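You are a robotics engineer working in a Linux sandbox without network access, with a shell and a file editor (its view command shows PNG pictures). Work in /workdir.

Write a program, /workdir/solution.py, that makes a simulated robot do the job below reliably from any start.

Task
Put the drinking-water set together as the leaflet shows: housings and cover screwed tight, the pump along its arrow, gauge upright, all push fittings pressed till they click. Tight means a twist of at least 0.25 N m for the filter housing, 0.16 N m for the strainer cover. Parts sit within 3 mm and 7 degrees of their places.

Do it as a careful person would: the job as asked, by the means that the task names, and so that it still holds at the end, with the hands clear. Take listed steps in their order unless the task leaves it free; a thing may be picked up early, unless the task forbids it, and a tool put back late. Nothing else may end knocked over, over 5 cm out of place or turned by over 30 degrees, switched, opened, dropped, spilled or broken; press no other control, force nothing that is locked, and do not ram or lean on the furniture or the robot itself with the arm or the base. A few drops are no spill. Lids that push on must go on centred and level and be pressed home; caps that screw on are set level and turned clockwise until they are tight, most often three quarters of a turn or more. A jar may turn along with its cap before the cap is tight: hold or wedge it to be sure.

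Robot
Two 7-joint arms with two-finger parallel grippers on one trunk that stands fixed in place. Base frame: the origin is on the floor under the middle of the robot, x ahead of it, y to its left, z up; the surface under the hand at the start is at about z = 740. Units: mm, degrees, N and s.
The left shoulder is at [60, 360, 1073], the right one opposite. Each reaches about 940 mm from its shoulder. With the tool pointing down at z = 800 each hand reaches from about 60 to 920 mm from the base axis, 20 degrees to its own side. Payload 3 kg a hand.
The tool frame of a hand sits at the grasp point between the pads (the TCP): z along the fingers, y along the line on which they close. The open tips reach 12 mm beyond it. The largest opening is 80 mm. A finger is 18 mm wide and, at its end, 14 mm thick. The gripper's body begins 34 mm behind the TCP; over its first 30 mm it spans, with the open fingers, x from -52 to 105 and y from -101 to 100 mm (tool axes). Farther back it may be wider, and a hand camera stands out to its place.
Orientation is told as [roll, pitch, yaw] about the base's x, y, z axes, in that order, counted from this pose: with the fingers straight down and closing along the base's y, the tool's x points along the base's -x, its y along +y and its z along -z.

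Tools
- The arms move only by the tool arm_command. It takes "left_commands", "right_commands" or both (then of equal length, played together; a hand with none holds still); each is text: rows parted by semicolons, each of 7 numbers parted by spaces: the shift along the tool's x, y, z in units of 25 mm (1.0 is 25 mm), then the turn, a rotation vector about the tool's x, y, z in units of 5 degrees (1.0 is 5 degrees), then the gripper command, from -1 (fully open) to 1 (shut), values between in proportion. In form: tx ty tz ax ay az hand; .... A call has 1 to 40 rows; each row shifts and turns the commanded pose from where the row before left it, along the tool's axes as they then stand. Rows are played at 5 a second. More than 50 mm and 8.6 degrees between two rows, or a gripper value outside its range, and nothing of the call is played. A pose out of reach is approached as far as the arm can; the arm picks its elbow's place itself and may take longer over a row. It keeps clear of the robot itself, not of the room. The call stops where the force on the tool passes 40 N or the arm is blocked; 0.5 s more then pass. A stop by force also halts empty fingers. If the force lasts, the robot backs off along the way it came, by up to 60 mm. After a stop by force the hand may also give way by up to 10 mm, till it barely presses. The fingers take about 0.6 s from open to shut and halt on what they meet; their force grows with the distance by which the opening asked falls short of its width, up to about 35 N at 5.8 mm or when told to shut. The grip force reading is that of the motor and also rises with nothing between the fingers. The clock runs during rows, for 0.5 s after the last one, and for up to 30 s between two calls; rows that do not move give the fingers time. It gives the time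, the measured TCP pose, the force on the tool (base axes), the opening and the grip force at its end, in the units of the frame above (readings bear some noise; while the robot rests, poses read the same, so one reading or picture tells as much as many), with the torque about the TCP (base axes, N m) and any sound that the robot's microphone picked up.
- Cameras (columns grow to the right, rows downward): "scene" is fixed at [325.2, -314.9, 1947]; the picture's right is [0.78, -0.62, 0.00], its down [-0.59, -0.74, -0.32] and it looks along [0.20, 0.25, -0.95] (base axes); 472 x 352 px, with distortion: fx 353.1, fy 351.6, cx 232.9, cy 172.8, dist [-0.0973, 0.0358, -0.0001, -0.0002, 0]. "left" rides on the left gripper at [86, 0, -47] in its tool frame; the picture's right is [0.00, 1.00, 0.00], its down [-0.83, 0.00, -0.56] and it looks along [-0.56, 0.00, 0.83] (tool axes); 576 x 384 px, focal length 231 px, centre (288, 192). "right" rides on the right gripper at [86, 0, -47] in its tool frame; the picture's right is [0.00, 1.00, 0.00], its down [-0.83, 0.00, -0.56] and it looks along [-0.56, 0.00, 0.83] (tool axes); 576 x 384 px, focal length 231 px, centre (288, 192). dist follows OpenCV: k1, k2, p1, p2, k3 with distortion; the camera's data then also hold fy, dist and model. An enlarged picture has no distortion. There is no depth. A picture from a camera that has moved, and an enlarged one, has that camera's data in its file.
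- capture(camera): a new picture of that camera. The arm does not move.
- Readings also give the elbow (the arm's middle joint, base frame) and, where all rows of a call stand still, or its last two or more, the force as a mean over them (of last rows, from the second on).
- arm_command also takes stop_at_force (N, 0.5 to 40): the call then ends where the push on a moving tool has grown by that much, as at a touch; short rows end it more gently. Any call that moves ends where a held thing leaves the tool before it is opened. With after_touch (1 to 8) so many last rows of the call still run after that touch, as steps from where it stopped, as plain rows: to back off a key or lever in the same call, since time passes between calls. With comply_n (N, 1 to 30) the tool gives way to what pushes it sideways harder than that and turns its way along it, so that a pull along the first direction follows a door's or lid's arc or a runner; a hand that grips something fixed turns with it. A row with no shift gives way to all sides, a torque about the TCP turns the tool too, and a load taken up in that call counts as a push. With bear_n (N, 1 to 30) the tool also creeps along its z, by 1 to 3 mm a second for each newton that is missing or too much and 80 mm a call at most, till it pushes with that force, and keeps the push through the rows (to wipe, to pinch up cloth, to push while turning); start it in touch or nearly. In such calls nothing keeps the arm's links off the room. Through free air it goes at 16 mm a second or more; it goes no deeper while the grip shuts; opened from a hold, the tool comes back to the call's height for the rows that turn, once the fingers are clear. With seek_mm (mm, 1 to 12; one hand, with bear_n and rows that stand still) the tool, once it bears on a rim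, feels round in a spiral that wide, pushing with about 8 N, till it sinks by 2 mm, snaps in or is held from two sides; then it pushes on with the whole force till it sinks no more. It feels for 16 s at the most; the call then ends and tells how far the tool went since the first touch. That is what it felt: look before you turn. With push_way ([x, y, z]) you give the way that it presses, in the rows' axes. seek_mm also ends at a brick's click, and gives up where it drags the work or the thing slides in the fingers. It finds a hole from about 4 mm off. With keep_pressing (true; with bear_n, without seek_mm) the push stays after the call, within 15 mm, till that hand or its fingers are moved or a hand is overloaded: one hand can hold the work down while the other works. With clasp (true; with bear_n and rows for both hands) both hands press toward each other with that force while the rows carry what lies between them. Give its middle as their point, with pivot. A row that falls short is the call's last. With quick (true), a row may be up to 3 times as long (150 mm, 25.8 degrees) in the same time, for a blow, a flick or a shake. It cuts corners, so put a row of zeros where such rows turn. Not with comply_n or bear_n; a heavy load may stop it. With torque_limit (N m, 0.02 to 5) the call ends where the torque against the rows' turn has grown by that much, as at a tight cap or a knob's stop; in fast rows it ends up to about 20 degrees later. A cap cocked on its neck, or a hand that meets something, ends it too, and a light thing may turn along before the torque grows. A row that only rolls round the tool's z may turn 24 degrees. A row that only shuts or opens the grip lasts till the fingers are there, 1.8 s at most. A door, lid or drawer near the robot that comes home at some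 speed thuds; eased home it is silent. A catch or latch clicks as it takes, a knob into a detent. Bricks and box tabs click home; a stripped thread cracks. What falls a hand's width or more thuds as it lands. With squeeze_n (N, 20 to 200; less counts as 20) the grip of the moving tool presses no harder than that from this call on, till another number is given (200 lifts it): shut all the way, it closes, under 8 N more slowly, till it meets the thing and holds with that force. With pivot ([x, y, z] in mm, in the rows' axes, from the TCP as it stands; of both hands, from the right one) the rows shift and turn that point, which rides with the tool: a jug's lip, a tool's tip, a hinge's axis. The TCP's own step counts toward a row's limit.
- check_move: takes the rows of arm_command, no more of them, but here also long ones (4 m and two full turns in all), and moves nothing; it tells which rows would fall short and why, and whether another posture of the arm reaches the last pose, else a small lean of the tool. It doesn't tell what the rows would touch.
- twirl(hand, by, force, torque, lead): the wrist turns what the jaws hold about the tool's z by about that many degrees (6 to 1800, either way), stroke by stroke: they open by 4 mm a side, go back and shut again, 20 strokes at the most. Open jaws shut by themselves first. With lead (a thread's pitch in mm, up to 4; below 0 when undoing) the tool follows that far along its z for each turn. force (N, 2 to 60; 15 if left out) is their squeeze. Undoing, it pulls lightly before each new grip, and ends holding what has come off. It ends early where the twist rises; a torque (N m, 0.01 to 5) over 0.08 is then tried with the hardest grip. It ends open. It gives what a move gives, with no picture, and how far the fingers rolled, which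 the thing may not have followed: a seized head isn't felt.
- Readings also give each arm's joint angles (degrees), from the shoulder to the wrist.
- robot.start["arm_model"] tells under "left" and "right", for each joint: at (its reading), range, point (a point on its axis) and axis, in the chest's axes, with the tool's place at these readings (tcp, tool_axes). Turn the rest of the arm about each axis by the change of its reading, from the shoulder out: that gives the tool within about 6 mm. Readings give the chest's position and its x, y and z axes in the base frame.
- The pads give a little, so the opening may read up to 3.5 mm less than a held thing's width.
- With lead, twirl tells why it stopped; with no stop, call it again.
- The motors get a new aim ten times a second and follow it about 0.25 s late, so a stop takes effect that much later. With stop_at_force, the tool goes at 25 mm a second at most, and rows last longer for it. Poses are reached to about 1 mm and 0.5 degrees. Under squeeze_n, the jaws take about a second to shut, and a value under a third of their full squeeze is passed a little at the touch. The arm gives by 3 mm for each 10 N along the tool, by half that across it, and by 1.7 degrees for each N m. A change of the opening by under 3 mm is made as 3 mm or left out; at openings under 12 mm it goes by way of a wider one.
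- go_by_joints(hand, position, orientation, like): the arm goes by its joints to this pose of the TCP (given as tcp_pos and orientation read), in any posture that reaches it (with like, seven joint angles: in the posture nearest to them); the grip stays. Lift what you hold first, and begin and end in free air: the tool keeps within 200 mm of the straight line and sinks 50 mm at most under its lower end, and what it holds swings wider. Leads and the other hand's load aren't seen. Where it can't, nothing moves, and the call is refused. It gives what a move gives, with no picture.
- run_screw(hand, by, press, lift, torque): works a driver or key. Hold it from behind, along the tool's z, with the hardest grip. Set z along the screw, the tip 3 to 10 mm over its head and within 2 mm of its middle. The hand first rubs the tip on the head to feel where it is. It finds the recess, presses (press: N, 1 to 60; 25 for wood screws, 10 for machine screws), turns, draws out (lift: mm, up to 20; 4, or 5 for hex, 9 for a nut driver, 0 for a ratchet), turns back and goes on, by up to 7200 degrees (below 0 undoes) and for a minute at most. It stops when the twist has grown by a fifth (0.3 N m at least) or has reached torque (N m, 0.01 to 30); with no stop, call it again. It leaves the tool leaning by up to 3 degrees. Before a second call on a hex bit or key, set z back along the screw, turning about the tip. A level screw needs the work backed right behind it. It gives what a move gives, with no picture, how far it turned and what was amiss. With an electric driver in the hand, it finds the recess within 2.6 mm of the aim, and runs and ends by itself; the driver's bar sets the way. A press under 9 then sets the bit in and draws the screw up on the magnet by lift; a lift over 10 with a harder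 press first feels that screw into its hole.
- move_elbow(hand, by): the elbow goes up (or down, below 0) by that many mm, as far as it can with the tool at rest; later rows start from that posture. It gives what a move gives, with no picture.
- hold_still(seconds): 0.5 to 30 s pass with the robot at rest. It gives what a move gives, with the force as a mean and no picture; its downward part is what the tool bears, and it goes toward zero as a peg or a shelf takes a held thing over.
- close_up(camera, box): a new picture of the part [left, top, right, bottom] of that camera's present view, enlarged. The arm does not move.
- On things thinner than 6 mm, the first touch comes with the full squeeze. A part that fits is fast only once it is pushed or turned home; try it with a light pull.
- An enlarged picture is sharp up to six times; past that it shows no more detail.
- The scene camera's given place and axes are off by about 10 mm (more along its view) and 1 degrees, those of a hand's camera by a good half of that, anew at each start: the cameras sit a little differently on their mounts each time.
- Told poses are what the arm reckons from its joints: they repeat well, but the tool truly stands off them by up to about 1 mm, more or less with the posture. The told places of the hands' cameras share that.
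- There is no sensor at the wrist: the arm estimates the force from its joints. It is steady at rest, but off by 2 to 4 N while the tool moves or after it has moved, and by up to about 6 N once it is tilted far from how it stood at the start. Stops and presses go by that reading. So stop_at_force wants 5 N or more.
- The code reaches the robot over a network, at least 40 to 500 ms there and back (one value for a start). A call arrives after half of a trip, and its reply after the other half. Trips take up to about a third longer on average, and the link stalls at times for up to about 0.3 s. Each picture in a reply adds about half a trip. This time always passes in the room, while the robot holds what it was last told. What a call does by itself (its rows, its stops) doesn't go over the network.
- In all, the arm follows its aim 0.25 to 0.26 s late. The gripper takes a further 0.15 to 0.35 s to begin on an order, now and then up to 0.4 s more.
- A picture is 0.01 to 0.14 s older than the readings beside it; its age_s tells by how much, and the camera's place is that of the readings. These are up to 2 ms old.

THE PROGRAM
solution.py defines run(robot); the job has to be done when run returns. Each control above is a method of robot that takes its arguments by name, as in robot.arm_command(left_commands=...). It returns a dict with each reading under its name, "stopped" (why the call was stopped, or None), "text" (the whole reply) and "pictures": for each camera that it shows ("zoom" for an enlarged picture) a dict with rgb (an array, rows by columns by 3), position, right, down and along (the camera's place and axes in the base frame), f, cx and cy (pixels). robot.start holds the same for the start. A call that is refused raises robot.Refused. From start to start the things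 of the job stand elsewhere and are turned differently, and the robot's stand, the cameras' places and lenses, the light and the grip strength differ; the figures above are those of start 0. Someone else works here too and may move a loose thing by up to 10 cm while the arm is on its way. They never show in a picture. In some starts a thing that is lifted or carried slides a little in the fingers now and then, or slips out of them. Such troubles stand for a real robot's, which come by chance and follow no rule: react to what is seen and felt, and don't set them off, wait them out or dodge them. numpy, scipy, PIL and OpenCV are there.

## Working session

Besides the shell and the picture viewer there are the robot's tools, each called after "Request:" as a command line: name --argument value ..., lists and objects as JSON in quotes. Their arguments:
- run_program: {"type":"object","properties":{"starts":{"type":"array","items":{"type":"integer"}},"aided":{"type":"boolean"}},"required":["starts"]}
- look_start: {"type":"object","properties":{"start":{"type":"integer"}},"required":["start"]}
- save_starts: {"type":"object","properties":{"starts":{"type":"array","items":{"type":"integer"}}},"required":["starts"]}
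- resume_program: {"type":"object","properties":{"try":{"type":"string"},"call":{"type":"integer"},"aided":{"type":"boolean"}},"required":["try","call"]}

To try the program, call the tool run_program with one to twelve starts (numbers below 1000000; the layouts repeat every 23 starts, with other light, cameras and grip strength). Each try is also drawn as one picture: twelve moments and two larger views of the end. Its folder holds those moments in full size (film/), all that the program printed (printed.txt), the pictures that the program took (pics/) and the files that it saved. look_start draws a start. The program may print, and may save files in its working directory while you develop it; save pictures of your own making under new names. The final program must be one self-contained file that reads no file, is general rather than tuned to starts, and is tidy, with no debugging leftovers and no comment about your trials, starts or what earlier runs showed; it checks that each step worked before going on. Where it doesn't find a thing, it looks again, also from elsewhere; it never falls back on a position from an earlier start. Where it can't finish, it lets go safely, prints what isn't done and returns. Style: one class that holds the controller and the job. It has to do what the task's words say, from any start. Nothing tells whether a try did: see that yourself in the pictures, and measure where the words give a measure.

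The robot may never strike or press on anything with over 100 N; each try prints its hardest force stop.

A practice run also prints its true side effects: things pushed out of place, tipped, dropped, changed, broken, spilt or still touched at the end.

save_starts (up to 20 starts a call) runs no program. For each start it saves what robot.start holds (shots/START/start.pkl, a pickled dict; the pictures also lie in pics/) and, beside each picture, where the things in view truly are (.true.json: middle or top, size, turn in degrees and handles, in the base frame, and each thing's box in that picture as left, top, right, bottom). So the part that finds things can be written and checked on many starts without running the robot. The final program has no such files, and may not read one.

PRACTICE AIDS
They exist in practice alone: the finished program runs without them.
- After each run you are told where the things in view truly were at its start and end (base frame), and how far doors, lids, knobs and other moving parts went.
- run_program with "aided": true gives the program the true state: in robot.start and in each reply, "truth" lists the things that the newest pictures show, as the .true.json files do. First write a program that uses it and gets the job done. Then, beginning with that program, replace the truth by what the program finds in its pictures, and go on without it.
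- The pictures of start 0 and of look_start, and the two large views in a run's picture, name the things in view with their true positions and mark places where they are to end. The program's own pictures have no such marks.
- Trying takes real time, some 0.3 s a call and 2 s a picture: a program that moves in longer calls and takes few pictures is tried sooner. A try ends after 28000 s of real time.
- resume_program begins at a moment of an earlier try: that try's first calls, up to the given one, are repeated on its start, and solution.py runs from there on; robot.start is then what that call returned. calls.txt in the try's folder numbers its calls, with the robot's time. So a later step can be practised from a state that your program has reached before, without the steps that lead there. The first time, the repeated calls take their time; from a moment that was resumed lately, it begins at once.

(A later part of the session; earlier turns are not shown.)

```bash
cd /workdir; cat src/00_head.py src/10_geom.py src/20_models.py
```

```text
"""Puts the drinking-water set together as its leaflet shows.

Parts are found and measured by fitting their shapes to the hand cameras' pictures. A small planner
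picks grasps, and regrasps on the table, that the arms reach without touching anything else.
Units are mm, degrees and N; poses are 4 x 4 matrices in the base frame.
"""
from collections import Counter
from itertools import islice, product
from types import SimpleNamespace as Record

import cv2
import numpy as np
from scipy.optimize import least_squares
from scipy.spatial.transform import Rotation

# ---------------------------------------------------------------- poses

X, Y, Z = np.eye(3)
DOWN = np.diag([-1.0, 1.0, -1.0])
inverse = np.linalg.inv


def altered(record, **changes):
    return Record(**{**vars(record), **changes})


def turn(vector):
    """Rotation matrix (or matrices) of a rotation vector in degrees."""
    return Rotation.from_rotvec(np.radians(vector)).as_matrix()


def turn_of(matrix):
    return np.degrees(Rotation.from_matrix(matrix).as_rotvec())


def pose(place=(0, 0, 0), axes=np.eye(3)):
    place, axes = np.asarray(place, float), np.asarray(axes, float)
    result = np.zeros(np.broadcast_shapes(place.shape[:-1], axes.shape[:-2]) + (4, 4))
    result[..., :3, :3], result[..., :3, 3], result[..., 3, 3] = axes, place, 1
    return result


def carry(frame, points):
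    """Points of a frame (or of each of many frames) in the frame's parent."""
    points = np.asarray(points, float)
    place = frame[..., :3, 3] if points.ndim == 1 else frame[..., None, :3, 3]
    return points @ np.swapaxes(frame[..., :3, :3], -1, -2) + place


def shifted(frame, by):
    return pose(frame[..., :3, 3] + by, frame[..., :3, :3])


def nudge(step):
    """The small motion [shift, turn]."""
    return pose(step[:3], turn(step[3:6]))


def norm(vectors):
    return np.linalg.norm(vectors, axis=-1)


def unit(vectors):
    return vectors / np.maximum(norm(vectors), 1e-9)[..., None]


def angle_between(a, b):
    return np.degrees(np.arccos(np.clip(np.sum(unit(a) * unit(b), -1), -1, 1)))


def is_near(a, b, distance, angle):
    """Whether two poses differ by no more than a distance and an angle."""
    return norm(a[:3, 3] - b[:3, 3]) <= distance and norm(turn_of(a[:3, :3].T @ b[:3, :3])) <= angle


def heading(vector):
    return np.degrees(np.arctan2(vector[..., 1], vector[..., 0]))


def wrap(angle):
    return (angle + 180) % 360 - 180


# ---------------------------------------------------------------- shapes

def rod(colour, radius, start, end, at=(0, 0), axis=2, taper=None, rims=(0, 1)):
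    """A cylinder along a main axis; with taper, the radius at its end, a cone."""
    radii = radius, radius if taper is None else taper
    centre = np.insert(np.array(at, float), axis, (start + end) / 2)
    half = np.insert(np.full(2, float(max(radii))), axis, (end - start) / 2)
    ends = [circle(radii[i], np.insert(np.array(at, float), axis, (start, end)[i]), axis) for i in (0, 1)]
    return Record(colour=colour, centre=centre, half=half, axis=axis, radii=radii,
                  rims=[ends[i] for i in rims], corners=np.vstack(ends))


def block(colour, xs, ys, zs):
    low, high = np.array([xs, ys, zs], float).T
    corners = np.where(np.indices((2, 2, 2)).reshape(3, -1).T, high, low)
    return Record(colour=colour, centre=(low + high) / 2, half=(high - low) / 2, axis=None, corners=corners)


def circle(radius, centre, axis=2, count=24):
    angles = np.linspace(0, 2 * np.pi, count, endpoint=False)
    return np.insert(radius * np.c_[np.cos(angles), np.sin(angles)], axis, 0, axis=1) + centre


def spot(colour, radius, centre, facing=1):
    """A round mark or hole on a level face."""
    return Record(colour=colour, corners=circle(radius, centre), facing=facing, round=True)


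def patch(colour, corners, height):
    """A flat mark on an upper face."""
    corners = np.array([(x, y, height) for x, y in corners], float)
    return Record(colour=colour, corners=corners, facing=1, round=False)


def along_line(a, b, spacing):
    count = max(2, int(round(norm(b - a) / spacing)))
    return a + (np.arange(count)[:, None] + 0.5) / count * (b - a), np.tile(unit(b - a), (count, 1))


def along_circle(corners, spacing):
    centre = corners.mean(0)
    u, v = corners[0] - centre, corners[len(corners) // 4] - centre
    angles = np.linspace(0, 2 * np.pi, max(10, int(round(2 * np.pi * norm(u) / spacing))), endpoint=False)[:, None]
    return centre + np.cos(angles) * u + np.sin(angles) * v, unit(np.cos(angles) * v - np.sin(angles) * u)


def shape(solids, marks=(), spacing=2.0, clear=False):
    """A rigid thing of solids and flat marks, with points and tangents along its fixed edges."""
    edges = []
    for solid in solids:
        if solid.axis is None:
            edges += [along_line(solid.corners[i], solid.corners[i | bit], spacing)
                      for i in range(8) for bit in (1, 2, 4) if not i & bit]
        else:
            edges += [along_circle(rim, spacing) for rim in solid.rims]
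    for mark in marks:
        mark.bearer = np.argmin([distance_to([solid], mark.corners).max() for solid in solids])
        if mark.round:
            edges.append(along_circle(mark.corners, spacing))
        else:
            edges += [along_line(a, b, spacing) for a, b in zip(mark.corners, np.roll(mark.corners, 1, 0))]
    hull = np.vstack([solid.corners for solid in solids])
    low, high = hull.min(0), hull.max(0)
    return Record(solids=solids, marks=marks, spacing=spacing, clear=clear, hull=hull,
                  middle=(low + high) / 2, reach=norm(hull - (low + high) / 2).max(),
                  points=np.vstack([e[0] for e in edges]), tangents=np.vstack([e[1] for e in edges]))


def crossing(solid, starts, rays, shrink=0.0):
    """How far along each ray it enters a solid and how far it leaves it; it misses where the first is greater."""
    starts, rays, half = starts - solid.centre, rays + 1e-7, np.maximum(solid.half - shrink, 0.05)
    a, b = (-half - starts) / rays, (half - starts) / rays
    enter, leave = np.minimum(a, b).max(-1), np.maximum(a, b).min(-1)
    if solid.axis is not None:
        s, d = np.delete(starts, solid.axis, -1), np.delete(rays, solid.axis, -1)
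        square = (d * d).sum(-1)
        nearest = -(s * d).sum(-1) / square
        room = (min(solid.radii) - shrink) ** 2 - ((s + nearest[..., None] * d) ** 2).sum(-1)
        span = np.sign(room) * np.sqrt(np.abs(room) / square)
        enter, leave = np.maximum(enter, nearest - span), np.minimum(leave, nearest + span)
    return enter, leave


def hidden(solids, points, eye):
    """Which points have one of the solids between themselves and the eye."""
    result = np.zeros(len(points), bool)
    for solid in solids:
        enter, leave = crossing(solid, points, eye - points, 0.3)
        result |= np.maximum(enter, 0) < np.minimum(leave, 1)
    return result


def outline(model, eye):
    """Points and tangents of a shape's edges and of its round solids' flanks as seen from the eye."""
    points, tangents = [model.points], [model.tangents]
    for solid in model.solids:
        if solid.axis is None or solid.half[solid.axis] < 0.9:
            continue
        axis = np.eye(3)[solid.axis]
        toward = (eye - solid.centre) * (1 - axis)
        cosine = np.mean(solid.radii) / max(norm(toward), 1e-6)
        if cosine < 0.9:
            for side in (-1, 1):
                out = cosine * unit(toward) + side * np.sqrt(1 - cosine ** 2) * np.cross(axis, unit(toward))
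                line = along_line(solid.centre - axis * solid.half + solid.radii[0] * out,
                                  solid.centre + axis * solid.half + solid.radii[1] * out, model.spacing)
                points.append(line[0])
                tangents.append(line[1])
    return np.vstack(points), np.vstack(tangents)


def distance_to(solids, points):
    """Signed distance of points from the nearest of the solids."""
    result = np.full(points.shape[:-1], np.inf)
    for solid in solids:
        offset = np.abs(points - solid.centre)
        if solid.axis is None:
            excess = offset - solid.half
        else:
            u, v = (i for i in range(3) if i != solid.axis)
            excess = np.stack([np.hypot(offset[..., u], offset[..., v]) - max(solid.radii),
                               offset[..., solid.axis] - solid.half[solid.axis]], -1)
        result = np.minimum(result, norm(np.maximum(excess, 0)) + np.minimum(excess.max(-1), 0))
    return result


# ---------------------------------------------------------------- the set

TABLE = 740.0
PLATE_TOP = TABLE + 23
# Places on the base plate, in its own frame.
BACK, FRONT = 42.0, -45.0
HEADS = [(BACK, 88.0), (BACK, 0.0), (BACK, -88.0)]
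STRAINER, GAUGE_SOCKET, INLET, OUTLET = (FRONT, 137.0), (FRONT, -140.0), (BACK, 152.0), (BACK, -152.0)
RISERS = [(FRONT, 83.0), (FRONT, -83.0)]
THREAD_PITCH, RING_SQUASHED, RING_EASED = 3.0, 35.5, 50.0


def arrow(x, half, neck, barb, shaft, height):
    """A red arrow that points along -y."""
    side = [(x + barb, -neck), (x + shaft, -neck), (x + shaft, half)]
    return patch("red", [(x, -half)] + side + [(2 * x - u, v) for u, v in side[::-1]], height)


def plate_shape():
    """The base plate: origin in the middle of its top, x away from the robot."""
    solids = [block("white", (-84.5, 84.5), (-179.3, 179.3), (-23, 0))]
    marks = []
    for at in HEADS:
        solids += [rod("white", 21, 0, 21, at), rod("white", 5, 21, 36, at, rims=()),
                   rod("white", 5, 36, 39, at, taper=3, rims=(1,))]
    solids += [rod("white", 13.9, 0, 12.6, STRAINER), rod("white", 8, 12.6, 24, STRAINER, rims=()),
               rod("white", 8, 24, 27, STRAINER, taper=6.2, rims=(1,))]
    for at, height in ((INLET, 20), (OUTLET, 20), (GAUGE_SOCKET, 20), (RISERS[0], 50), (RISERS[1], 50)):
        solids.append(rod("grey", 8.8, 0, height, at))
        marks.append(spot("black", 4.8, (*at, height)))
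    for side in (-1, 1):
        solids += [block("grey", sorted((FRONT + side * 23, FRONT + side * 26)), (-47, 47), (0, 8)),
                   block("grey", (FRONT - 23, FRONT + 23), sorted((side * 44, side * 47)), (0, 8))]
    return shape(solids, marks, 3.0)


def tube_shape(colour, radius, bore, height, side=None, hole="black"):
    solids = [rod(side or colour, radius, 0, height)]
    marks = [spot(colour, radius, (0, 0, height)), spot(colour, radius, (0, 0, 0), -1)] if side else []
    return shape(solids, marks + [spot(hole, bore, (0, 0, height)), spot(hole, bore, (0, 0, 0), -1)])


def mesh_shape():
    solids = [rod("black", 11.4, 0, 3, rims=(0,)), rod("steel", 11.4, 3, 31, rims=()),
              rod("black", 11.4, 31, 34, rims=(1,))]
    return shape(solids, [spot("black", 8.8, (0, 0, 34)), spot("black", 8.8, (0, 0, 0), -1)])


def cup_shape(radius, bore, height):
    """A clear housing or cover: origin in the middle of its mouth."""
    return shape([rod("clear", radius, 0, height - 2.3),
                  rod("clear", radius, height - 2.3, height, taper=radius - 3.6, rims=(1,)),
                  rod("clear", bore, 0, height - 4.9)], clear=True)


def stem(at=(0, 0)):
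    """The part of a push fitting that goes into a socket."""
    return [rod("white", 3.3, 0, 2.2, at, taper=4.6), rod("white", 4.6, 2.2, 14, at, rims=(1,))]


def pump_shape():
    solids = [block("black", (-22, 22), (-43, 43), (0, 4)), block("black", (-17.5, 17.5), (10, 42), (4, 30)),
              rod("grey", 13, -40, 10, (0, 19.5), axis=1), block("black", (-11, 11), (-40, 40), (29, 36))]
    solids += [rod("grey", 9, 36, 50, (0, y)) for y in (-28, 28)]
    marks = [spot("black", 4.9, (0, y, 50)) for y in (-28, 28)]
    marks += [patch("white", [(-9.3, -17.3), (9.3, -17.3), (9.3, 17.3), (-9.3, 17.3)], 36),
              arrow(0, 15.4, 1.8, 8.1, 2.5, 36)]
    return shape(solids, marks)


def link_shape():
    solids = [rod("blue", 5, -13.4, 13.4, (0, 30), axis=1, rims=())]
    for side in (-1, 1):
        at = (0, side * 27.5)
        solids += stem(at)
        solids += [rod("white", 8, 14, 36.7, at), rod("white", 8, 36.7, 39, at, taper=5.5, rims=(1,)),
                   rod("white", 7.5, *sorted((side * 13.4, side * 27.5)), (0, 30), axis=1, rims=(int(side < 0),))]
    return shape(solids, spacing=1.5)


def tail_shape(colour):
    barbs = [rod(colour, 5.5, z, z + 5, taper=4.4) for z in (32, 37, 42)]
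    return shape(stem() + [rod(colour, 9, 14, 28), rod(colour, 4.4, 28, 32, rims=(0,))] + barbs, spacing=1.0)


def gauge_shape(marked):
    solids = stem() + [rod("grey", 7, 14, 22.5), rod("black", 19, 22.5, 37.5),
                       rod("black", 19, 37.5, 39, taper=17.1, rims=())]
    marks = [spot("white", 17.1, (0, 0, 39)), spot("black", 2, (0, 0, 39))]
    if marked:
        marks += [patch("blue", [(-15.2, -4.8), (-10.2, -4.8), (-10.2, 4.8), (-15.2, 4.8)], 39),
                  patch("black", [(0.4, 0.4), (-0.4, -0.4), (-11.2, 10.6), (-10.6, 11.2)], 39)]
    return shape(solids, marks, 1.2)


def finger_solids(opening, margin=0.0):
    """The two fingers in the tool's frame."""
    pieces = ((9, 0, 14, -8, 12), (10, 2, 21, -22, -8), (11, 7, 27, -36, -22))
    return [block("hand", (-width - margin, width + margin),
                  sorted((side * (opening / 2 + inner - margin), side * (opening / 2 + outer + margin))),
                  (back - margin, front + margin))
            for side in (-1, 1) for width, inner, outer, back, front in pieces]


def grasps(width, opening, ways, offset=0.0, turns=(0,), roll=0, cost=0.0, at=(0, 0, 0), soft=False):
    """Tool poses in a part's frame. ways: leans from the part's axis, each with the TCP's height on that axis.

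    From leans of 35 degrees on, the TCP stands off the axis, so that the fingertips clear the table when the part lies.
    Each also tells how far the jaws are shut, how far their reading may then be off the width, and where they let go.
    """
    frames = [pose(at, turn(spin * Z))
              @ pose((-offset * (lean > 35), 0, height), turn(-lean * Y) @ DOWN @ turn((flip + roll) * Z))
              for lean, height in ways for spin in turns for flip in (0, 180)]
    shut, leeway, slack = (RING_SQUASHED, 20.0, 30) if soft else (0.0, 4.5, 10)
    return [Record(frame=frame, width=width, opening=opening, shut=shut, leeway=leeway,
                   release=min(width + slack, opening), cost=cost) for frame in frames]


def kind(name, model, rests, spins=1, level=TABLE, solids=None, holds=(), lays=1, squeeze=200, presses=(), twin=None):
    """A sort of thing.

    rests: the ways it can lie, the usual one first; lays: how many of them it may be put down in;
    spins: how often it repeats about its z; level: what it is expected on; holds: its grasps;
    presses: the points by which it is pressed home; twin: an axis about which it looks much the same after half a turn.
    Its record also tells, as plain, the share of its edges that has to show for it to count as seen.
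    """
    twin = None if twin is None else pose(model.middle, turn(180 * twin)) @ pose(-model.middle)
    return Record(name=name, shape=model, rests=rests, spins=spins, level=level, solids=solids or model.solids,
                  holds=holds, lays=lays, squeeze=squeeze, presses=presses, twin=twin,
                  plain=0.22 if model.clear else 0.3)


PLATE = plate_shape()
UPRIGHT, LYING, OVERTURNED = np.eye(3), turn(90 * Y), turn(180 * Y)
ROUND = 24

BASE = kind("base plate", PLATE, [UPRIGHT],
            solids=PLATE.solids + [block("white", (-12.5, 12.5), (-201.5, 201.5), (-23, -20))]
            + [rod("grey", 5, -20, -17, (0, y)) for y in (-190.5, 190.5)])
LEAFLET = kind("leaflet", shape([block("paper", (0, 1), (-211, 211), (0, 302))], spacing=6), [turn(30 * Y)],
               solids=[block("paper", (-2, 150), (-216, 216), (-2, 306))])
BOARD = kind("board", shape([block("wood", (-48.5, 48.5), (-101.5, 101.5), (0, 17))], spacing=4), [UPRIGHT], 2)
RACK = kind("rack", shape([block("wood", (-123, 123), ys, (0, 8)) for ys in ((-15, -9), (9, 15))], spacing=4),
            [UPRIGHT], 2, solids=[block("wood", (-123, 123), (-15, 15), (0, 8))])

RING = kind("seal ring", tube_shape("red", 29, 22.8, 5, hole="grey"), [UPRIGHT], ROUND, TABLE + 8,
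            holds=grasps(42, 72, [(0, 6.2)], soft=True)
            + grasps(42, 72, [(15, 8), (30, 9), (44, 9)], cost=1.5, soft=True)
            + grasps(42, 72, [(0, 13.6), (15, 15.5)], cost=7, soft=True)
            + grasps(42, 63, [(0, 10), (0, 14.2), (15, 16.1), (30, 17.1)], cost=12, soft=True))
RING_WALL = Record(solids=[rod("red", 3.1, 0, 5, at[:2]) for at in circle(25.9, (0, 0, 0), count=40)])
CARTRIDGES = [kind(colour + " cartridge", tube_shape(colour, 17, 5.56, 70, side), [UPRIGHT, LYING], ROUND,
                   lays=2, squeeze=20,
                   holds=grasps(34, 54, [(0, 55), (15, 55), (30, 55), (45, 54), (58, 52), (90, 35)])
                   + grasps(34, 43, [(0, 60), (20, 62), (45, 60), (90, 35), (125, 16)], 4, cost=2))
              for colour, side in (("white", "pale"), ("black", None), ("orange", None))]
HOUSING = kind("filter housing", cup_shape(27.5, 23, 105), [LYING, UPRIGHT, OVERTURNED], ROUND, lays=2, twin=X,
               holds=grasps(55, 78, [(0, 88), (20, 88), (42, 86), (55, 84), (90, 52)])
               + grasps(55, 66, [(42, 86), (65, 80), (90, 52), (90, 25), (90, 80), (115, 25), (138, 19)], 6, cost=2))
MESH = kind("strainer mesh", mesh_shape(), [UPRIGHT, LYING], ROUND, lays=2, squeeze=20,
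            holds=grasps(23, 44, [(0, 27), (15, 28), (30, 29), (45, 26), (90, 17)], 5.5)
            + grasps(23, 31, [(0, 36), (20, 37), (45, 31), (90, 17), (130, 10)], 5.5, cost=2))
COVER = kind("strainer cover", cup_shape(20, 15, 56), [LYING, UPRIGHT, OVERTURNED], ROUND, lays=2, twin=X,
             holds=grasps(40, 62, [(0, 46), (20, 44), (42, 42), (55, 40), (90, 28)])
             + grasps(40, 50, [(42, 42), (65, 36), (90, 28), (115, 20), (138, 14)], 6, cost=2)
             + grasps(56, 70, [(90, 28)], 13, roll=90, cost=3))
PUMP = kind("pump", pump_shape(), [UPRIGHT, turn(99 * Y), turn(-99 * Y)], presses=[(0, 0, 36)], twin=Z,
            holds=grasps(74, 80, [(0, 49.5)]) + grasps(74, 80, [(15, 51), (30, 52), (48, 52)], 7, (0, 180), cost=0.5)
            + grasps(22, 48, [(0, 42), (15, 43), (30, 44)], turns=(90, -90), cost=2)
            + grasps(18, 40, [(48, 52)], 6, range(0, 181, 30), cost=5, at=(0, -28, 0))
            + grasps(18, 40, [(48, 52)], 6, range(180, 361, 30), cost=5, at=(0, 28, 0)))
LINK = kind("link pipe", link_shape(), [LYING, UPRIGHT, OVERTURNED], 2,
            presses=[(0, 0, 35), (0, 27.5, 39), (0, -27.5, 39)],
            holds=grasps(71, 80, [(0, 30), (40, 28), (48, 28), (56, 28), (72, 27), (108, 24), (130, 23)], 9)
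            + grasps(71, 80, [(90, 26)], 6)
            + grasps(12, 28, [(90, 30)], 6, roll=90, cost=2)
            + grasps(12, 28, [(90, 30)], 10, turns=(-35, -18, 18, 35), roll=90, cost=3))
TAILS = [kind(colour + " hose tail", tail_shape(colour), [LYING, UPRIGHT, OVERTURNED], ROUND, presses=[(0, 0, 47)],
              holds=grasps(18, 40, [(0, 30), (40, 25), (48, 25), (56, 25), (72, 23), (108, 20), (130, 19)], 8)
              + grasps(18, 40, [(90, 21)], 5)
              + grasps(18, 26, [(45, 25), (90, 21), (130, 19)], 8, cost=2)
              + grasps(47, 60, [(90, 23.5)], 9, roll=90, cost=3))
         for colour in ("blue", "green")]
GAUGE = kind("gauge", gauge_shape(True), [UPRIGHT, OVERTURNED, turn(55 * Y), LYING], presses=[(0, 0, 39)],
             holds=grasps(38, 58, [(0, 33)], turns=range(0, 180, 15))
             + grasps(38, 58, [(18, 34), (34, 35), (50, 35)], turns=range(0, 360, 20), cost=0.3))
# A gauge that has fallen over is stood in its socket whichever way its label faces, and taken again from there.
FALLEN_GAUGE = kind("gauge", gauge_shape(False), GAUGE.rests[::-1], ROUND, lays=2,
                    holds=grasps(38, 58, [(0, 33), (18, 34), (34, 35), (50, 35)], 3)
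                    + grasps(38, 50, [(40, 35), (55, 33), (72, 31), (90, 30)], 3, cost=2)
                    + grasps(38, 50, [(115, 22), (130, 21), (145, 21)], 3, cost=2))


def fitting(sort, at, seat, entry, finish=None, torque=0.0, release=None):
    """A step of the leaflet; finish names how the part is made fast.

    Heights of the part's foot over the plate: at home (seat), at first contact (entry), where it is let go (release)
    and where it then comes to rest (landing).
    """
    release = seat if release is None else release
    return Record(sort=sort, at=at, seat=seat, entry=entry, finish=finish, torque=torque, release=release,
                  landing={"screw": release, "press": release - 1}.get(finish, seat),
                  turns=360 * (release - seat) / THREAD_PITCH)


STEPS = [altered(step, number=number) for number, step in enumerate([
    *(fitting(RING, HEADS[i], 0, 39, "tuck", release=16) for i in (2, 0, 1)),
    *(fitting(sort, at, 21, 39) for sort, at in zip(CARTRIDGES, HEADS)),
    *(fitting(HOUSING, at, 6, 91, "screw", torque=0.5, release=15) for at in HEADS),
    fitting(MESH, STRAINER, 15, 27),
    fitting(COVER, STRAINER, 1, 49, "screw", torque=0.35, release=10),
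    fitting(PUMP, (FRONT, 0), 1, 8, "press", release=2),
    *(fitting(LINK, (FRONT, y), 37, 52, "press", release=41) for y in (55.5, -55.5)),
    *(fitting(sort, at, 6, 20, "press", release=10) for sort, at in zip(TAILS, (INLET, OUTLET))),
    fitting(GAUGE, GAUGE_SOCKET, 6, 20, "press", release=10),
])]


def last_step(sort):
    return [step for step in STEPS if step.sort.name == sort.name][-1]


def middle_of(thing):
    return carry(thing.frame, thing.sort.shape.middle)


def hull_of(thing):
    return carry(thing.frame, thing.sort.shape.hull)


def blockers_of(things):
    return [(thing.sort.solids, thing.frame) for thing in things]
```

```bash
cd /workdir; cat src/50_arm.py src/60_room.py
```

```text
# ---------------------------------------------------------------- the arms

HANDS, SIDES = ["left", "right"], {"left": -1, "right": 1}
SHOULDERS = {"left": np.array([60.0, 360.0, 1073.0]), "right": np.array([60.0, -360.0, 1073.0])}
UPPER_ARM, FOREARM = np.array([82.5, 0, 316]), np.array([-82.5, 0, 384])
WRIST_OFFSET, HAND_LENGTH, STRETCH = 88.0, 207.0, 717.5
LIMITS = np.array([[-164, -99, -164, 33, -164, -33, -209], [164, 99, 164, 174, 164, 179, 119]], float)
EASY_JOINTS, EASY_RANGE = np.array([0, 15, 0, 105, 0, 65, -45]), np.array([110, 90, 60, 100, 100, 90, 190])


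def shoulder_distance(spots):
    """How far spots of the table are from under the nearer shoulder."""
    return np.min([norm(spots - shoulder[:2]) for shoulder in SHOULDERS.values()], 0)


def about(axis, angles):
    """Rotation matrices about y (axis 1) or z (axis 2)."""
    radians = np.radians(angles)
    result = np.zeros(np.shape(angles) + (3, 3))
    a, b = (axis + 1) % 3, (axis + 2) % 3
    result[..., axis, axis] = 1
    result[..., a, a] = result[..., b, b] = np.cos(radians)
    result[..., b, a], result[..., a, b] = np.sin(radians), -np.sin(radians)
    return result


def arm_at(hand, joints):
    """The elbow, the wrist and the tool's pose at given joint readings."""
    q = np.moveaxis(joints * np.where(np.arange(7) % 2, 1, SIDES[hand]), -1, 0)
    upper = about(2, q[0]) @ about(1, q[1]) @ about(2, q[2])
    lower = upper @ about(1, q[3])
    last = lower @ about(2, q[4]) @ about(1, q[5])
    elbow = SHOULDERS[hand] + upper @ UPPER_ARM
    wrist = elbow + lower @ FOREARM
    return Record(elbow=elbow, wrist=wrist,
                  tool=pose(wrist + last @ (-WRIST_OFFSET, 0, HAND_LENGTH), last @ about(2, q[6])))


def reach_left(tools):
    """For each hand and tool pose, how much farther the arm could stretch."""
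    shoulders = np.array([carry(inverse(tools), shoulder) for shoulder in SHOULDERS.values()])
    return STRETCH - np.hypot(norm(shoulders[..., :2]) - WRIST_OFFSET, shoulders[..., 2] + HAND_LENGTH)


def posture(hand, tools, like=None):
    """For each tool pose the easiest joint readings, or those most like others, and their strain (inf: no reach)."""
    tools = np.reshape(tools, (-1, 1, 4, 4))
    seventh = np.arange(LIMITS[0, 6] + 8, LIMITS[1, 6] - 5, 5.0)
    last = tools[..., :3, :3] @ about(2, -SIDES[hand] * seventh)
    back = SHOULDERS[hand] - tools[..., :3, 3] + last @ (-WRIST_OFFSET, 0, HAND_LENGTH)
    x, y, z = np.moveaxis((back[..., None] * last).sum(-2), -1, 0)
    cosine = (norm(back) ** 2 - norm(UPPER_ARM) ** 2 - norm(FOREARM) ** 2) / (2 * norm(UPPER_ARM) * norm(FOREARM))
    fourth = np.degrees(np.arccos(np.clip(cosine, -1, 1))) + angle_between(UPPER_ARM, FOREARM)
    u, _, w = np.moveaxis(-FOREARM - about(1, -fourth) @ UPPER_ARM, -1, 0)
    swing = np.degrees(np.arcsin(np.clip(-y / u, -1, 1)))
    options = []
    for fifth in (swing, wrap(180 - swing)):
        sixth = wrap(np.degrees(np.arctan2(u * np.cos(np.radians(fifth)), w) - np.arctan2(x, z)) - 70) + 70
        upper = last @ about(1, -sixth) @ about(2, -fifth) @ about(1, -fourth)
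        first, third = heading(upper[..., 2]), heading(upper[..., 2, :] * (-1, 1, 1))
        flip = np.abs(first) + np.abs(third) > 180
        second = np.degrees(np.arccos(np.clip(upper[..., 2, 2], -1, 1))) * (1 - 2 * flip)
        first, third = (SIDES[hand] * wrap(angle + 180 * flip) for angle in (first, third))
        joints = np.stack([first, second, third, fourth, SIDES[hand] * fifth, sixth, seventh + 0 * x], -1)
        room = np.minimum(joints - LIMITS[0], LIMITS[1] - joints)
        elbow_rise = upper[..., 2, :] @ UPPER_ARM + 0.45 * back[..., 2]
        strain = (((joints - EASY_JOINTS) / EASY_RANGE) ** 2 + 3 * ramp(room, 25, 0) ** 2).sum(-1)
        strain += 3 * ramp(elbow_rise, 150, 0) ** 2
        possible = (np.abs(y) < np.abs(u)) & (room.min(-1) > 2) & (elbow_rise > 0)
        options.append((joints, np.where(possible, strain, np.inf)))
    joints, strain = (np.concatenate(part, 1) for part in zip(*options))
    choice = strain if like is None else 0.2 * strain + (((joints - np.reshape(like, (-1, 1, 7))) / 40) ** 2).sum(-1)
    best = np.arange(len(tools)), choice.argmin(1)
    return Record(joints=joints[best], strain=strain[best])


def rows_through(poses, stride, swing=8.0):
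    """The shifts and turns of command rows that lead straight from each pose to the next."""
    rows = []
    for start, end in zip(poses, poses[1:]):
        shift, twist = end[:3, 3] - start[:3, 3], turn_of(start[:3, :3].T @ end[:3, :3])
        count = int(max(1, np.ceil(norm(shift) / stride), np.ceil(norm(twist) / swing)))
        for i in range(count):
            axes = start[:3, :3] @ turn(twist * i / count)
            rows.append([*(axes.T @ shift / count / 25), *(twist / count / 5)])
    return rows


def rows_text(rows):
    return "; ".join(" ".join(f"{value:.4f}" for value in row) for row in rows)


def straight_pieces(places):
    """The ends of the fewest like pieces of a way, none of which bulges or sags much."""
    for count in (1, 2, 3, 4, 6):
        ends = np.linspace(0, len(places) - 1, count + 1).astype(int)
        pieces = [places[a:b + 1] for a, b in zip(ends, ends[1:])]
        bulge = max(norm(piece - np.linspace(piece[0], piece[-1], len(piece))).max() for piece in pieces)
        sag = max(piece[[0, -1], 2].min() - piece[:, 2].min() for piece in pieces)
        if bulge < 160 and sag < 35:
            break
    return ends[1:]


CAMERA_TILT, FOCAL, PICTURE = 34.2, 231.0, np.array([576, 384])
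CAMERA = pose((86, 0, -47), turn(-CAMERA_TILT * Y) @ turn(90 * Z))


def looking(point, bearing, slant, distance, above=10.0):
    """The tool pose whose camera sees a point from a bearing and a slant, so many degrees above its middle."""
    axes = turn(bearing * Z) @ turn((CAMERA_TILT - above - slant) * Y) @ DOWN
    eye = np.asarray(point, float) + turn(bearing * Z) @ turn(-slant * Y) @ (distance * Z)
    return pose(eye - axes @ CAMERA[:3, 3], axes)


# ---------------------------------------------------------------- room for the hand

MAP_CORNER, MAP_CELL, MAP_SIZE = np.array([100.0, -900.0]), 2.0, (600, 900)
MARGINS, MARGIN_COSTS = (2, 4, 8, 16), (np.inf, 2.0, 1.0, 0.3)
# What one more carry costs, and a spot at the table's front edge; how far the arm has to be able to rise from a grasp.
LEG_COST, EDGE_COST, LIFT = 5.0, 1.5, 110.0


def height_maps(things, floor=TABLE, filled=None):
    """The heights of the things' tops, for each margin once, raised and widened by it.

    Posts and sockets that go into or round the thing filled are left out.
    """
    heights = np.zeros(MAP_SIZE, np.float32)
    for thing in things:
        back = inverse(thing.frame)
        for solid in thing.sort.solids:
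            corners = carry(thing.frame, solid.corners)
            top = np.append(corners.mean(0)[:2], corners[:, 2].max())
            if filled and distance_to(filled.sort.solids, carry(inverse(filled.frame), top)) < 0:
                continue
            bounds = (np.array([corners.min(0), corners.max(0)])[:, :2] - MAP_CORNER) // MAP_CELL
            low, high = np.clip(bounds + [[0], [2]], 0, MAP_SIZE).astype(int)
            window = heights[low[0]:high[0], low[1]:high[1]]
            cells = MAP_CORNER + MAP_CELL * (low + np.moveaxis(np.indices(window.shape), 0, -1))
            enter, leave = crossing(solid, carry(back, np.insert(cells, 2, top[2], axis=2)), -back[:3, 2])
            window[:] = np.maximum(window, (top[2] - enter) * (enter < leave))
    discs = [cv2.getStructuringElement(cv2.MORPH_ELLIPSE, (int(2 * margin / MAP_CELL) + 1,) * 2) for margin in MARGINS]
    return [np.maximum(cv2.dilate(heights, disc) + margin / 2, floor) for disc, margin in zip(discs, MARGINS)]


def headroom(maps, points):
    """For each map and each set of points, how far the set stays over the map."""
    cells = np.clip(np.rint((points[..., :2] - MAP_CORNER) / MAP_CELL), 0, np.array(MAP_SIZE) - 1).astype(np.int32)
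    index = cells[..., 0] * MAP_SIZE[1] + cells[..., 1]
    return np.array([(points[..., 2] - heights.ravel()[index]).min(-1) for heights in maps])


def band(profile, low, high, spacing, axis=1):
    """Points on the skin of a profile that is drawn out along a main axis."""
    corners = np.array(profile, float)
    rim = np.vstack([np.linspace(a, b, int(np.ceil(norm(b - a) / spacing)), endpoint=False)
                     for a, b in zip(corners, np.roll(corners, 1, 0))])
    return np.vstack([np.insert(rim, axis, at, axis=1)
                      for at in np.linspace(low, high, int(np.ceil((high - low) / spacing)) + 1)])


# Points on the skin of a finger, of the rest of the hand with its camera, and of the lower half of a unit ball.
FINGER = np.vstack([band([(x, z) for x, _, z in solid.corners[[0, 1, 5, 4]]], *solid.corners[[0, 2], 1], 7)
                    for solid in finger_solids(0)[3:]])
PALM = np.vstack([band([(-20, -34), (20, -34), (20, -55), (-20, -55)], -102, 102, 11),
                  band([(-22, -70), (22, -70), (25, -118), (-25, -118)], -102, 102, 17),
                  band([(46, 12), (23, 104), (-23, 104), (-46, 12), (-43, -20), (-24, -41), (0, -47), (24, -41), (43, -20)],
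                       -160, -104, 14, axis=2),
                  band([(-52, -45), (-20, -45), (-20, -85), (-52, -85)], -17, 17, 12),
                  band([(100, -52), (112, -71), (93, -85), (20, -102), (20, -90), (76, -66)], -17, 17, 12),
                  *(circle(49, (0, 0, z), count=12) for z in (-180, -205, -230, -260, -290))])
BOWL = np.vstack([circle(np.cos(dip), (0, 0, -np.sin(dip)), count=count)
                  for dip, count in ((0, 12), (0.7, 10), (1.3, 4))])


def hand_points(tools, *openings):
    """Points on the hand at tool poses, with the fingers at each of the openings."""
    fingers = [carry(tools, FINGER * (1, side, 1)) + side * np.reshape(opening, (-1, 1, 1)) / 2 * tools[:, None, :3, 1]
               for opening in openings for side in (-1, 1)]
    return np.concatenate([carry(tools, PALM)] + fingers, 1)


def wrist_points(arm):
    """Points on the lower side of the wrist and the forearm."""
    forearm = arm.elbow - arm.wrist
    return np.concatenate([(arm.wrist + share * forearm)[:, None] + radius * BOWL
                           for share, radius in ((0, 85), (0.3, 75), (0.6, 75))], 1)


def backed_off(tools, distance=35.0):
    """Tool poses drawn back as steeply as the fingers can slide off what is between them."""
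    return shifted(tools, distance * unit(Z - tools[..., 2:3, 1] * tools[..., :3, 1]))


def awkwardness(tools):
    """What speaks against tool poses that lean far or have the camera below the fingers."""
    tilts = angle_between(tools[:, :3, 2], -Z)
    return (tilts / 75) ** 2 + 6 * ramp(tilts, 50, 80) + np.maximum(-tools[:, 2, 0], 0)


def tool_costs(maps, tools, widths, openings):
    """For each hand and tool pose how awkward it is to come down there; inf where it can't be done."""
    widths, openings = (np.broadcast_to(values, len(tools)) for values in (widths, openings))
    costs = np.where(reach_left(tools) > 0, awkwardness(tools), np.inf)
    for part in batches(np.isfinite(costs).any(0)):
        touching = headroom(maps, hand_points(tools[part], widths[part], openings[part])) < 1
        costs[:, part] += np.where(touching.T, MARGIN_COSTS, 0).max(1)
    for part in batches(np.isfinite(costs).any(0) & (np.abs(tools[:, 2, 1]) > 0.1)):
        touching = headroom(maps[:1], hand_points(backed_off(tools[part]), openings[part]))[0] < 1
        costs[:, part] += np.where(touching, np.inf, 0)
    for cost, hand in zip(costs, SIDES):
        for lift in (0, LIFT):
            for part in batches(np.isfinite(cost)):
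                stance = posture(hand, shifted(tools[part], lift * Z))
                clear = headroom(maps[-1:], wrist_points(arm_at(hand, stance.joints)))[0] > 0
                cost[part] += np.where(clear, 0.25 * stance.strain, np.inf)
    return costs


def batches(chosen, size=1000):
    numbers = np.flatnonzero(chosen)
    return [numbers[first:first + size] for first in range(0, len(numbers), size)]


def plan_route(maps, hand, joints, tool, openings, load):
    """Joint readings along the lowest way by the joints to over a tool pose; None if no way is clear.

    The way begins over the tool's present place. load: the points of a held thing in the tool's frame.
    """
    start = arm_at(hand, joints).tool
    levels = np.arange(min(start[2, 3], tool[2, 3]), 1150, 20.0)
    ends = [posture(hand, shifted(end, np.maximum(levels - end[2, 3], 0)[:, None] * Z), like)
            for end, like in ((start, joints), (tool, posture(hand, tool).joints))]
    for level, first, last, strain in zip(levels, ends[0].joints, ends[1].joints, ends[0].strain + ends[1].strain):
        path = np.linspace(joints if level <= start[2, 3] else first, last, 37)
        arm = arm_at(hand, path)
        points = np.concatenate([hand_points(arm.tool, *openings), wrist_points(arm), carry(arm.tool, load)], 1)
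        if np.isfinite(strain) and headroom(maps[-1:], points).min() > 12:
            return path
    return None


# ---------------------------------------------------------------- planning

def misgivings(tools, failed):
    """What speaks against tool poses that are like some that have failed."""
    probes = [(0, 50, 0), (0, -50, 0), (0, 0, -100)]
    return sum(4 * ramp(norm(carry(tools, probes) - carry(tool, probes)).max(-1), 30, 8) for tool in failed)


def hold_costs(maps, sort, holds, frames, steepest, letting_go=False, failed=()):
    """For a thing at each of the poses and each mode (a hand and a hold): the cost and the tool's pose.

    steepest: how far the line on which the jaws close may slope.
    """
    spins = pose(axes=about(2, np.arange(sort.spins) * 360 / sort.spins))
    tools = frames[:, None, None] @ spins @ np.array([hold.frame for hold in holds])[:, None]
    slopes = np.abs(tools[..., 2, 1])
    usable = (slopes < steepest) & (tools[..., 2, 2] < -0.2)
    jaws = [(hold.release - 9, hold.release) if letting_go else (hold.width, hold.opening) for hold in holds]
    widths, openings, extras = np.c_[jaws, [hold.cost for hold in holds]][np.nonzero(usable)[1]].T
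    costs = np.full((len(SIDES),) + usable.shape, np.inf)
    costs[:, usable] = (tool_costs(maps, tools[usable], widths, openings)
                        + extras / 2 + 6 * slopes[usable] + misgivings(tools[usable], failed))
    tools = np.take_along_axis(tools[None], costs.argmin(-1)[..., None, None, None], 3)[:, :, :, 0]
    return Record(costs=np.hstack(costs.min(-1)), tools=np.concatenate(tools, 1))


def body_points(thing):
    """Points a little inside a resting thing's skin."""
    points = carry(thing.frame, np.vstack([outline(thing.sort.shape, 1e4 * axis)[0] for axis in (X, Y)]))
    return points - 4 * unit((points - middle_of(thing)) * (1, 1, 0)) + 3 * Z


def scattered(samples, share, low, high, random):
    """The samples, and nine more for each that stray from it by a share of the range."""
    return np.vstack([samples, np.clip(random.normal(np.repeat(samples, 9, 0), share * (high - low)), low, high)])


def crowding(gaps):
    """What speaks against gaps that fall short."""
    return 3 * np.sqrt(np.maximum(-gaps, 0)).sum(0)


def odd_pick(maps, thing, lengthwise):
    """The best grasp of a lying round thing at any place, lean and roll, also askew, so that the jaws turn it."""
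    own, skin = height_maps([thing], floor=0)[:1], carry(inverse(thing.frame), body_points(thing))
    body, random = max(thing.sort.solids, key=lambda solid: (solid.half[0], solid.half[2])), np.random.default_rng(0)
    if lengthwise:
        width, radius = 2 * thing.sort.shape.middle[2], thing.sort.solids[0].radii[0]
        ranges = [(width / 2,) * 2, (90, 90), (-radius - 8, radius + 8), (-15, 15)]
    else:
        width, radius, room = 2 * body.half[0], 0, body.half[2] - 0.3 * body.half.min()
        ranges = [(body.centre[2] - room, body.centre[2] + room), (25, 155), (0, 0), (-30, 30)]
    down = heading(-thing.frame[2])
    ranges += [(down - 32, down + 32), (0, 11), (-6, 6), (width + 7, min(width + 24, 80)), (-1, 1)]
    low, high = np.array(ranges).T
    samples = random.uniform(low, high, (5000, len(low)))
    for share in (0.15, 0.1, 0.06, 0.04, 0.02, 0.01, 0):
        height, lean, sideways, skew, spin, offset, aside, opening, flip = samples.T
        axes = about(1, -lean) @ DOWN @ about(2, 180 * (flip > 0) + 90 * lengthwise)
        frames = pose(axes=about(2, spin)) @ pose(np.c_[-offset, sideways, height], axes)
        tools = thing.frame @ frames
        tools = pose(tools[:, :3, 3] + aside[:, None] * tools[:, :3, 1] * (1, 1, 0), about(2, skew) @ tools[:, :3, :3])
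        points = hand_points(tools, opening, width)
        gaps = np.array([headroom(maps[:1], points)[0] - 2, headroom(own, hand_points(tools, opening))[0] - 1,
                         headroom(maps[:1], carry(tools @ inverse(frames), skin))[0], reach_left(tools).max(0) - 3])
        depth = 12 * np.sin(np.radians(lean)) + 9 * np.abs(np.cos(np.radians(lean))) - offset
        bite = np.minimum(depth, 9 - np.abs(sideways)) + radius
        flaws = (5 * ramp(bite, 9, 1) ** 2 + np.abs(skew) / 10 + np.abs(aside) / 6
                 + np.abs(height - body.centre[2]) / 40 + 6 * np.abs(tools[:, 2, 1]) + misgivings(tools, thing.failed))
        marks = flaws + awkwardness(tools) + 2 * (headroom(maps[1:2], points)[0] < 1) + crowding(gaps)
        best = np.argsort(marks)[:150]
        samples = scattered(samples[best], share, low, high, random)
    costs = tool_costs(maps, tools[best], width, opening[best]) + np.where(gaps.min(0) > -0.5, 1 + flaws, np.inf)[best]
    number = costs.min(0).argmin()
    opening = opening[best[number]]
    hold = altered(thing.sort.holds[0], frame=frames[best[number]], width=width, opening=opening,
                   release=min(width + 10, opening), cost=4.0)
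    return Record(hold=hold, costs=costs[:, number], tool=tools[best[number]])


def pick_costs(others, thing, thorough=True):
    """The holds for taking a thing and, for each mode, the cost and the tool's pose."""
    sort, maps = thing.sort, height_maps(others)
    usual = hold_costs(maps, sort, sort.holds, thing.frame[None], 0.55, failed=thing.failed)
    odd = Record(hold=sort.holds[0], costs=np.inf, tool=np.eye(4))
    if thorough and usual.costs.min() > 3.5 and sort.spins == ROUND and abs(thing.frame[2, 2]) < 0.3:
        ways = (False, True)[:1 + (sort.shape.middle[2] < 36)]
        odd = min((odd_pick(maps, thing, lengthwise) for lengthwise in ways), key=lambda pick: pick.costs.min())
    ends = len(sort.holds) * np.array([1, 2])
    return Record(holds=sort.holds + [odd.hold], costs=np.insert(usual.costs[0], ends, odd.costs),
                  tools=np.insert(usual.tools[0], ends, odd.tool, 0))


def pick_cost(others, thing, thorough=True):
    return pick_costs(others, thing, thorough).costs.min()


def lay_poses(maps, sort, count=12):
    """Poses in which a thing may be put down on the roomiest spots of the table."""
    room = cv2.distanceTransform(np.uint8(maps[0] <= TABLE), cv2.DIST_L2, 5)[::5, ::5] * MAP_CELL
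    grid = MAP_CORNER + 5 * MAP_CELL * np.moveaxis(np.indices(room.shape), 0, -1)
    near = (grid[..., 0] > 380) & (shoulder_distance(grid) < 700) & (np.abs(grid[..., 1]) < 480)
    appeal = np.where(near & (room > min(sort.shape.reach, 45) + 22),
                      np.minimum(room, 100) - 0.2 * norm(grid - (520, 0)), -np.inf)
    frames = []
    while count and np.isfinite(appeal.max()):
        cell = np.unravel_index(appeal.argmax(), appeal.shape)
        for rest in sort.rests[:sort.lays]:
            repeats = sort.spins if abs(rest[2, 2]) > 0.99 else 1
            frames += [resting(sort.shape, turn(yaw * Z) @ rest, grid[cell], TABLE)
                       for yaw in np.arange(0, 360 / repeats, 30)]
        appeal[norm(grid - grid[cell]) < 80] = -np.inf
        count -= 1
    return np.array(frames).reshape(-1, 4, 4)


def plan_leg(others, sort, holds, starting, goal, lay=False):
    """The next carry on the cheapest way to the goal; None if there is no way.

    starting: what it costs to begin in each mode. With lay, this carry has to end on the table.
    """
    final = hold_costs(height_maps(others, filled=Record(sort=sort, frame=goal)), sort, holds, goal[None], 0.55,
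                       letting_go=True)
    onward, direct = np.full(len(starting), np.inf), final.costs[0] + (np.inf if lay else 0)
    if (starting + direct).min() > starting.min() + LEG_COST:
        maps = height_maps(others)
        spots = lay_poses(maps, sort)
        laid = hold_costs(maps, sort, holds, spots, 0.2)
        laid.costs += EDGE_COST * ramp(carry(spots, sort.shape.middle)[:, :1], 500, 380)
        regrasp = LEG_COST * (3 if sort is GAUGE else 1)
        for _ in range(3 if len(spots) else 0):
            remaining = (laid.costs + np.minimum(final.costs[0], onward)).min(1) + regrasp
            onward = (laid.costs + remaining[:, None]).min(0)
    total = starting + np.minimum(direct, onward)
    mode = total.argmin()
    if not np.isfinite(total[mode]):
        return None
    hold, last = holds[mode % len(holds)], direct[mode] <= onward[mode]
    tool = final.tools[0, mode] if last else laid.tools[(laid.costs[:, mode] + remaining).argmin(), mode]
    return Record(cost=total[mode], mode=mode, hand=HANDS[mode // len(holds)], hold=hold, last=last,
                  target=tool @ inverse(hold.frame))


# Points on a pad, and for each its zone: the middle (0, 1), the rim (2) and just beyond it (3).
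PAD = np.array([(x, 0, z) for x in (-11.5, -7.5, -5, 0, 5, 7.5, 11.5) for z in (-10.5, -6.5, -4, 2, 8, 10.5, 14.5)])
PAD_ZONES = np.abs(np.indices((7, 7)) - 3).max(0).ravel()


def pinch(solids, tools):
    """For tool poses in a thing's frame: the middle and width of what the pads meet, and the flaws of that pinch."""
    enter, leave = np.moveaxis([crossing(solid, carry(tools, PAD), tools[:, None, :3, 1]) for solid in solids], 1, 0)
    near, far = np.where(enter < leave, enter, 99).min(0), np.where(enter < leave, leave, -99).max(0)
    core, pad, beyond = (np.maximum(far - near, 0)[:, PAD_ZONES <= zone].max(1) for zone in (1, 2, 3))
    first, last = near[:, PAD_ZONES <= 2].min(1), far[:, PAD_ZONES <= 2].max(1)
    width = np.maximum(last - first, 0)
    flaws = 1.5 * (beyond - pad) + 4 * ramp(pad - core, 0, 8) + (width - pad) / 3 + 4 * ramp(pad, 5, 0) + 9 * (pad == 0)
    return (first + last) / 2, width, flaws


def plan_pluck(others, thing):
    """Any pinch by which a thing can be lifted out of a tight place; None if there is none."""
    body, random = RING_WALL if thing.sort is RING else thing.sort, np.random.default_rng(len(thing.failed))
    maps, own = height_maps(others), height_maps([Record(sort=body, frame=thing.frame)], floor=0)[:1]
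    low, high = np.r_[hull_of(thing).min(0), -55, -55, -200, 6], np.r_[hull_of(thing).max(0) + 12 * Z, 55, 55, 200, 20]
    samples = random.uniform(low, high, (12000, len(low)))
    for share in (0.12, 0.1, 0.08, 0.06, 0.04, 0.03, 0.02, 0.01, 0):
        place, tilt, yaw, slack = samples[:, :3], samples[:, 3:6] * (1, 1, 0), samples[:, 5], samples[:, 6]
        tools = pose(place, turn(tilt) @ about(2, yaw) @ DOWN)
        centre, width, flaws = pinch(body.solids, inverse(thing.frame) @ tools)
        tools, opening = shifted(tools, centre[:, None] * tools[:, :3, 1]), np.minimum(width + slack, 80)
        fingers = np.concatenate([hand_points(backed_off(tools, back), opening) for back in (0, 12)], 1)
        slope = np.abs(tools[:, 2, 1])
        gaps = np.array([headroom(maps[:1], fingers)[0] - 2, headroom(maps[:1], hand_points(tools, width))[0] - 2,
                         headroom(own, fingers)[0], reach_left(tools).max(0) - 3, 50 * (0.6 - slope)])
        flaws += norm(tools[:, :3, 3] - middle_of(thing)) / 25 + 3 * slope + 6 / slack + misgivings(tools, thing.failed)
        best = np.argsort(flaws + awkwardness(tools) + crowding(gaps))[:300]
        samples = scattered(samples[best], share, low, high, random)
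    flaws = np.where((gaps.min(0) > -0.5) & (flaws < 14), flaws, np.inf)
    costs = tool_costs(maps, tools[best], width[best], opening[best]) + flaws[best]
    side, number = np.unravel_index(costs.argmin(), costs.shape)
    if not np.isfinite(costs.min()):
        return None
    tool, width, opening = (values[best[number]] for values in (tools, width, opening))
    hold = Record(frame=inverse(thing.frame) @ tool, width=width, opening=opening, shut=0.0, leeway=max(width - 2, 3))
    return Record(hand=HANDS[side], tool=tool, hold=hold)


def pushers(thing, way):
    """Tool poses, each with an opening, from which the fingers push a thing one way."""
    middle, tall, own = middle_of(thing), hull_of(thing)[:, 2].max() - TABLE, height_maps([thing], floor=0)[:1]
    bearings = [heading(middle - shoulder) for shoulder in SHOULDERS.values()]
    bearings = [0, *bearings, *(bearing + wrap(4 * (heading(way) - bearing)) / 4 for bearing in bearings)]
    stances = product(np.unique(np.round(bearings)), (0, 12, 22, 30, 38), range(0, 360, 90))
    axes = np.array([turn(bearing * Z) @ turn(-tilt * Y) @ DOWN @ turn(yaw * Z) for bearing, tilt, yaw in stances])
    track = middle * (1, 1, 0) + np.arange(-96, 50, 3.0)[:, None] * way
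    for opening, height in product((0.0, 80.0), (2.5, 0.3 * tall, 0.55 * tall)):
        levels = TABLE + height - hand_points(pose(axes=axes), opening)[..., 2].min(1)
        for tools in pose(track + levels[:, None, None] * Z, axes[:, None]):
            gaps = headroom(own, hand_points(tools, opening))[0]
            about_to_touch = (np.minimum(gaps[:-7], gaps[1:-6]) > 0) & (gaps[2:-5] <= 0) & (gaps[7:] < -8)
            yield from ((tool, opening) for tool in tools[np.flatnonzero(about_to_touch)])


def push_ways(others, thing, distances):
    """The ways in which a thing can usefully be pushed, each with the cost of taking it after each distance."""
    sort, maps, body = thing.sort, height_maps(others), body_points(thing)
    for axis in thing.frame[:3, :3].T[np.abs(thing.frame[2, :3]) < 0.5]:
        rolls = sort.spins == ROUND and abs(axis @ thing.frame[:3, 2]) + abs(thing.frame[2, 2]) < 0.5
        for way in unit(np.outer((1, -1), axis * (1, 1, 0))):
            free = np.minimum.accumulate(headroom(maps[:1], body + distances[:, None, None] * way)[0]) > 0
            costs = np.full(len(distances), np.inf)
            for i in np.flatnonzero(free)[1::2]:
                pushed = Record(sort=sort, frame=shifted(thing.frame, distances[i] * way), failed=[])
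                costs[i] = pick_cost(others, pushed, thorough=False) + distances[i] / 30 + 3 * rolls
            if np.isfinite(costs.min()):
                yield way, costs


def plan_push(others, thing):
    """A straight push with the fingers that leaves a thing where it can be taken; None if there is none."""
    maps, distances, pushes = height_maps(others), np.arange(10, 220, 10.0), []
    for way, later in push_ways(others, thing, distances):
        for tool, opening in pushers(thing, way):
            if headroom(maps[:1], hand_points(tool[None], opening)).min() < 1:
                continue
            path = shifted(tool, np.append(0, distances + 7)[:, None] * way)
            costs = np.maximum.accumulate(tool_costs(maps, path, opening, opening), 1)[:, 1:] + later
            costs += opening / 40 + 10 * np.abs(tool[:3, :2].T @ way).min()
            side, i = np.unravel_index(costs.argmin(), costs.shape)
            if np.isfinite(costs.min()):
                pushes.append(Record(cost=costs.min(), hand=HANDS[side], opening=opening, tool=tool, end=path[i + 1],
                                     target=shifted(thing.frame, distances[i] * way)))
    return min(pushes, key=lambda push: push.cost, default=None)
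```

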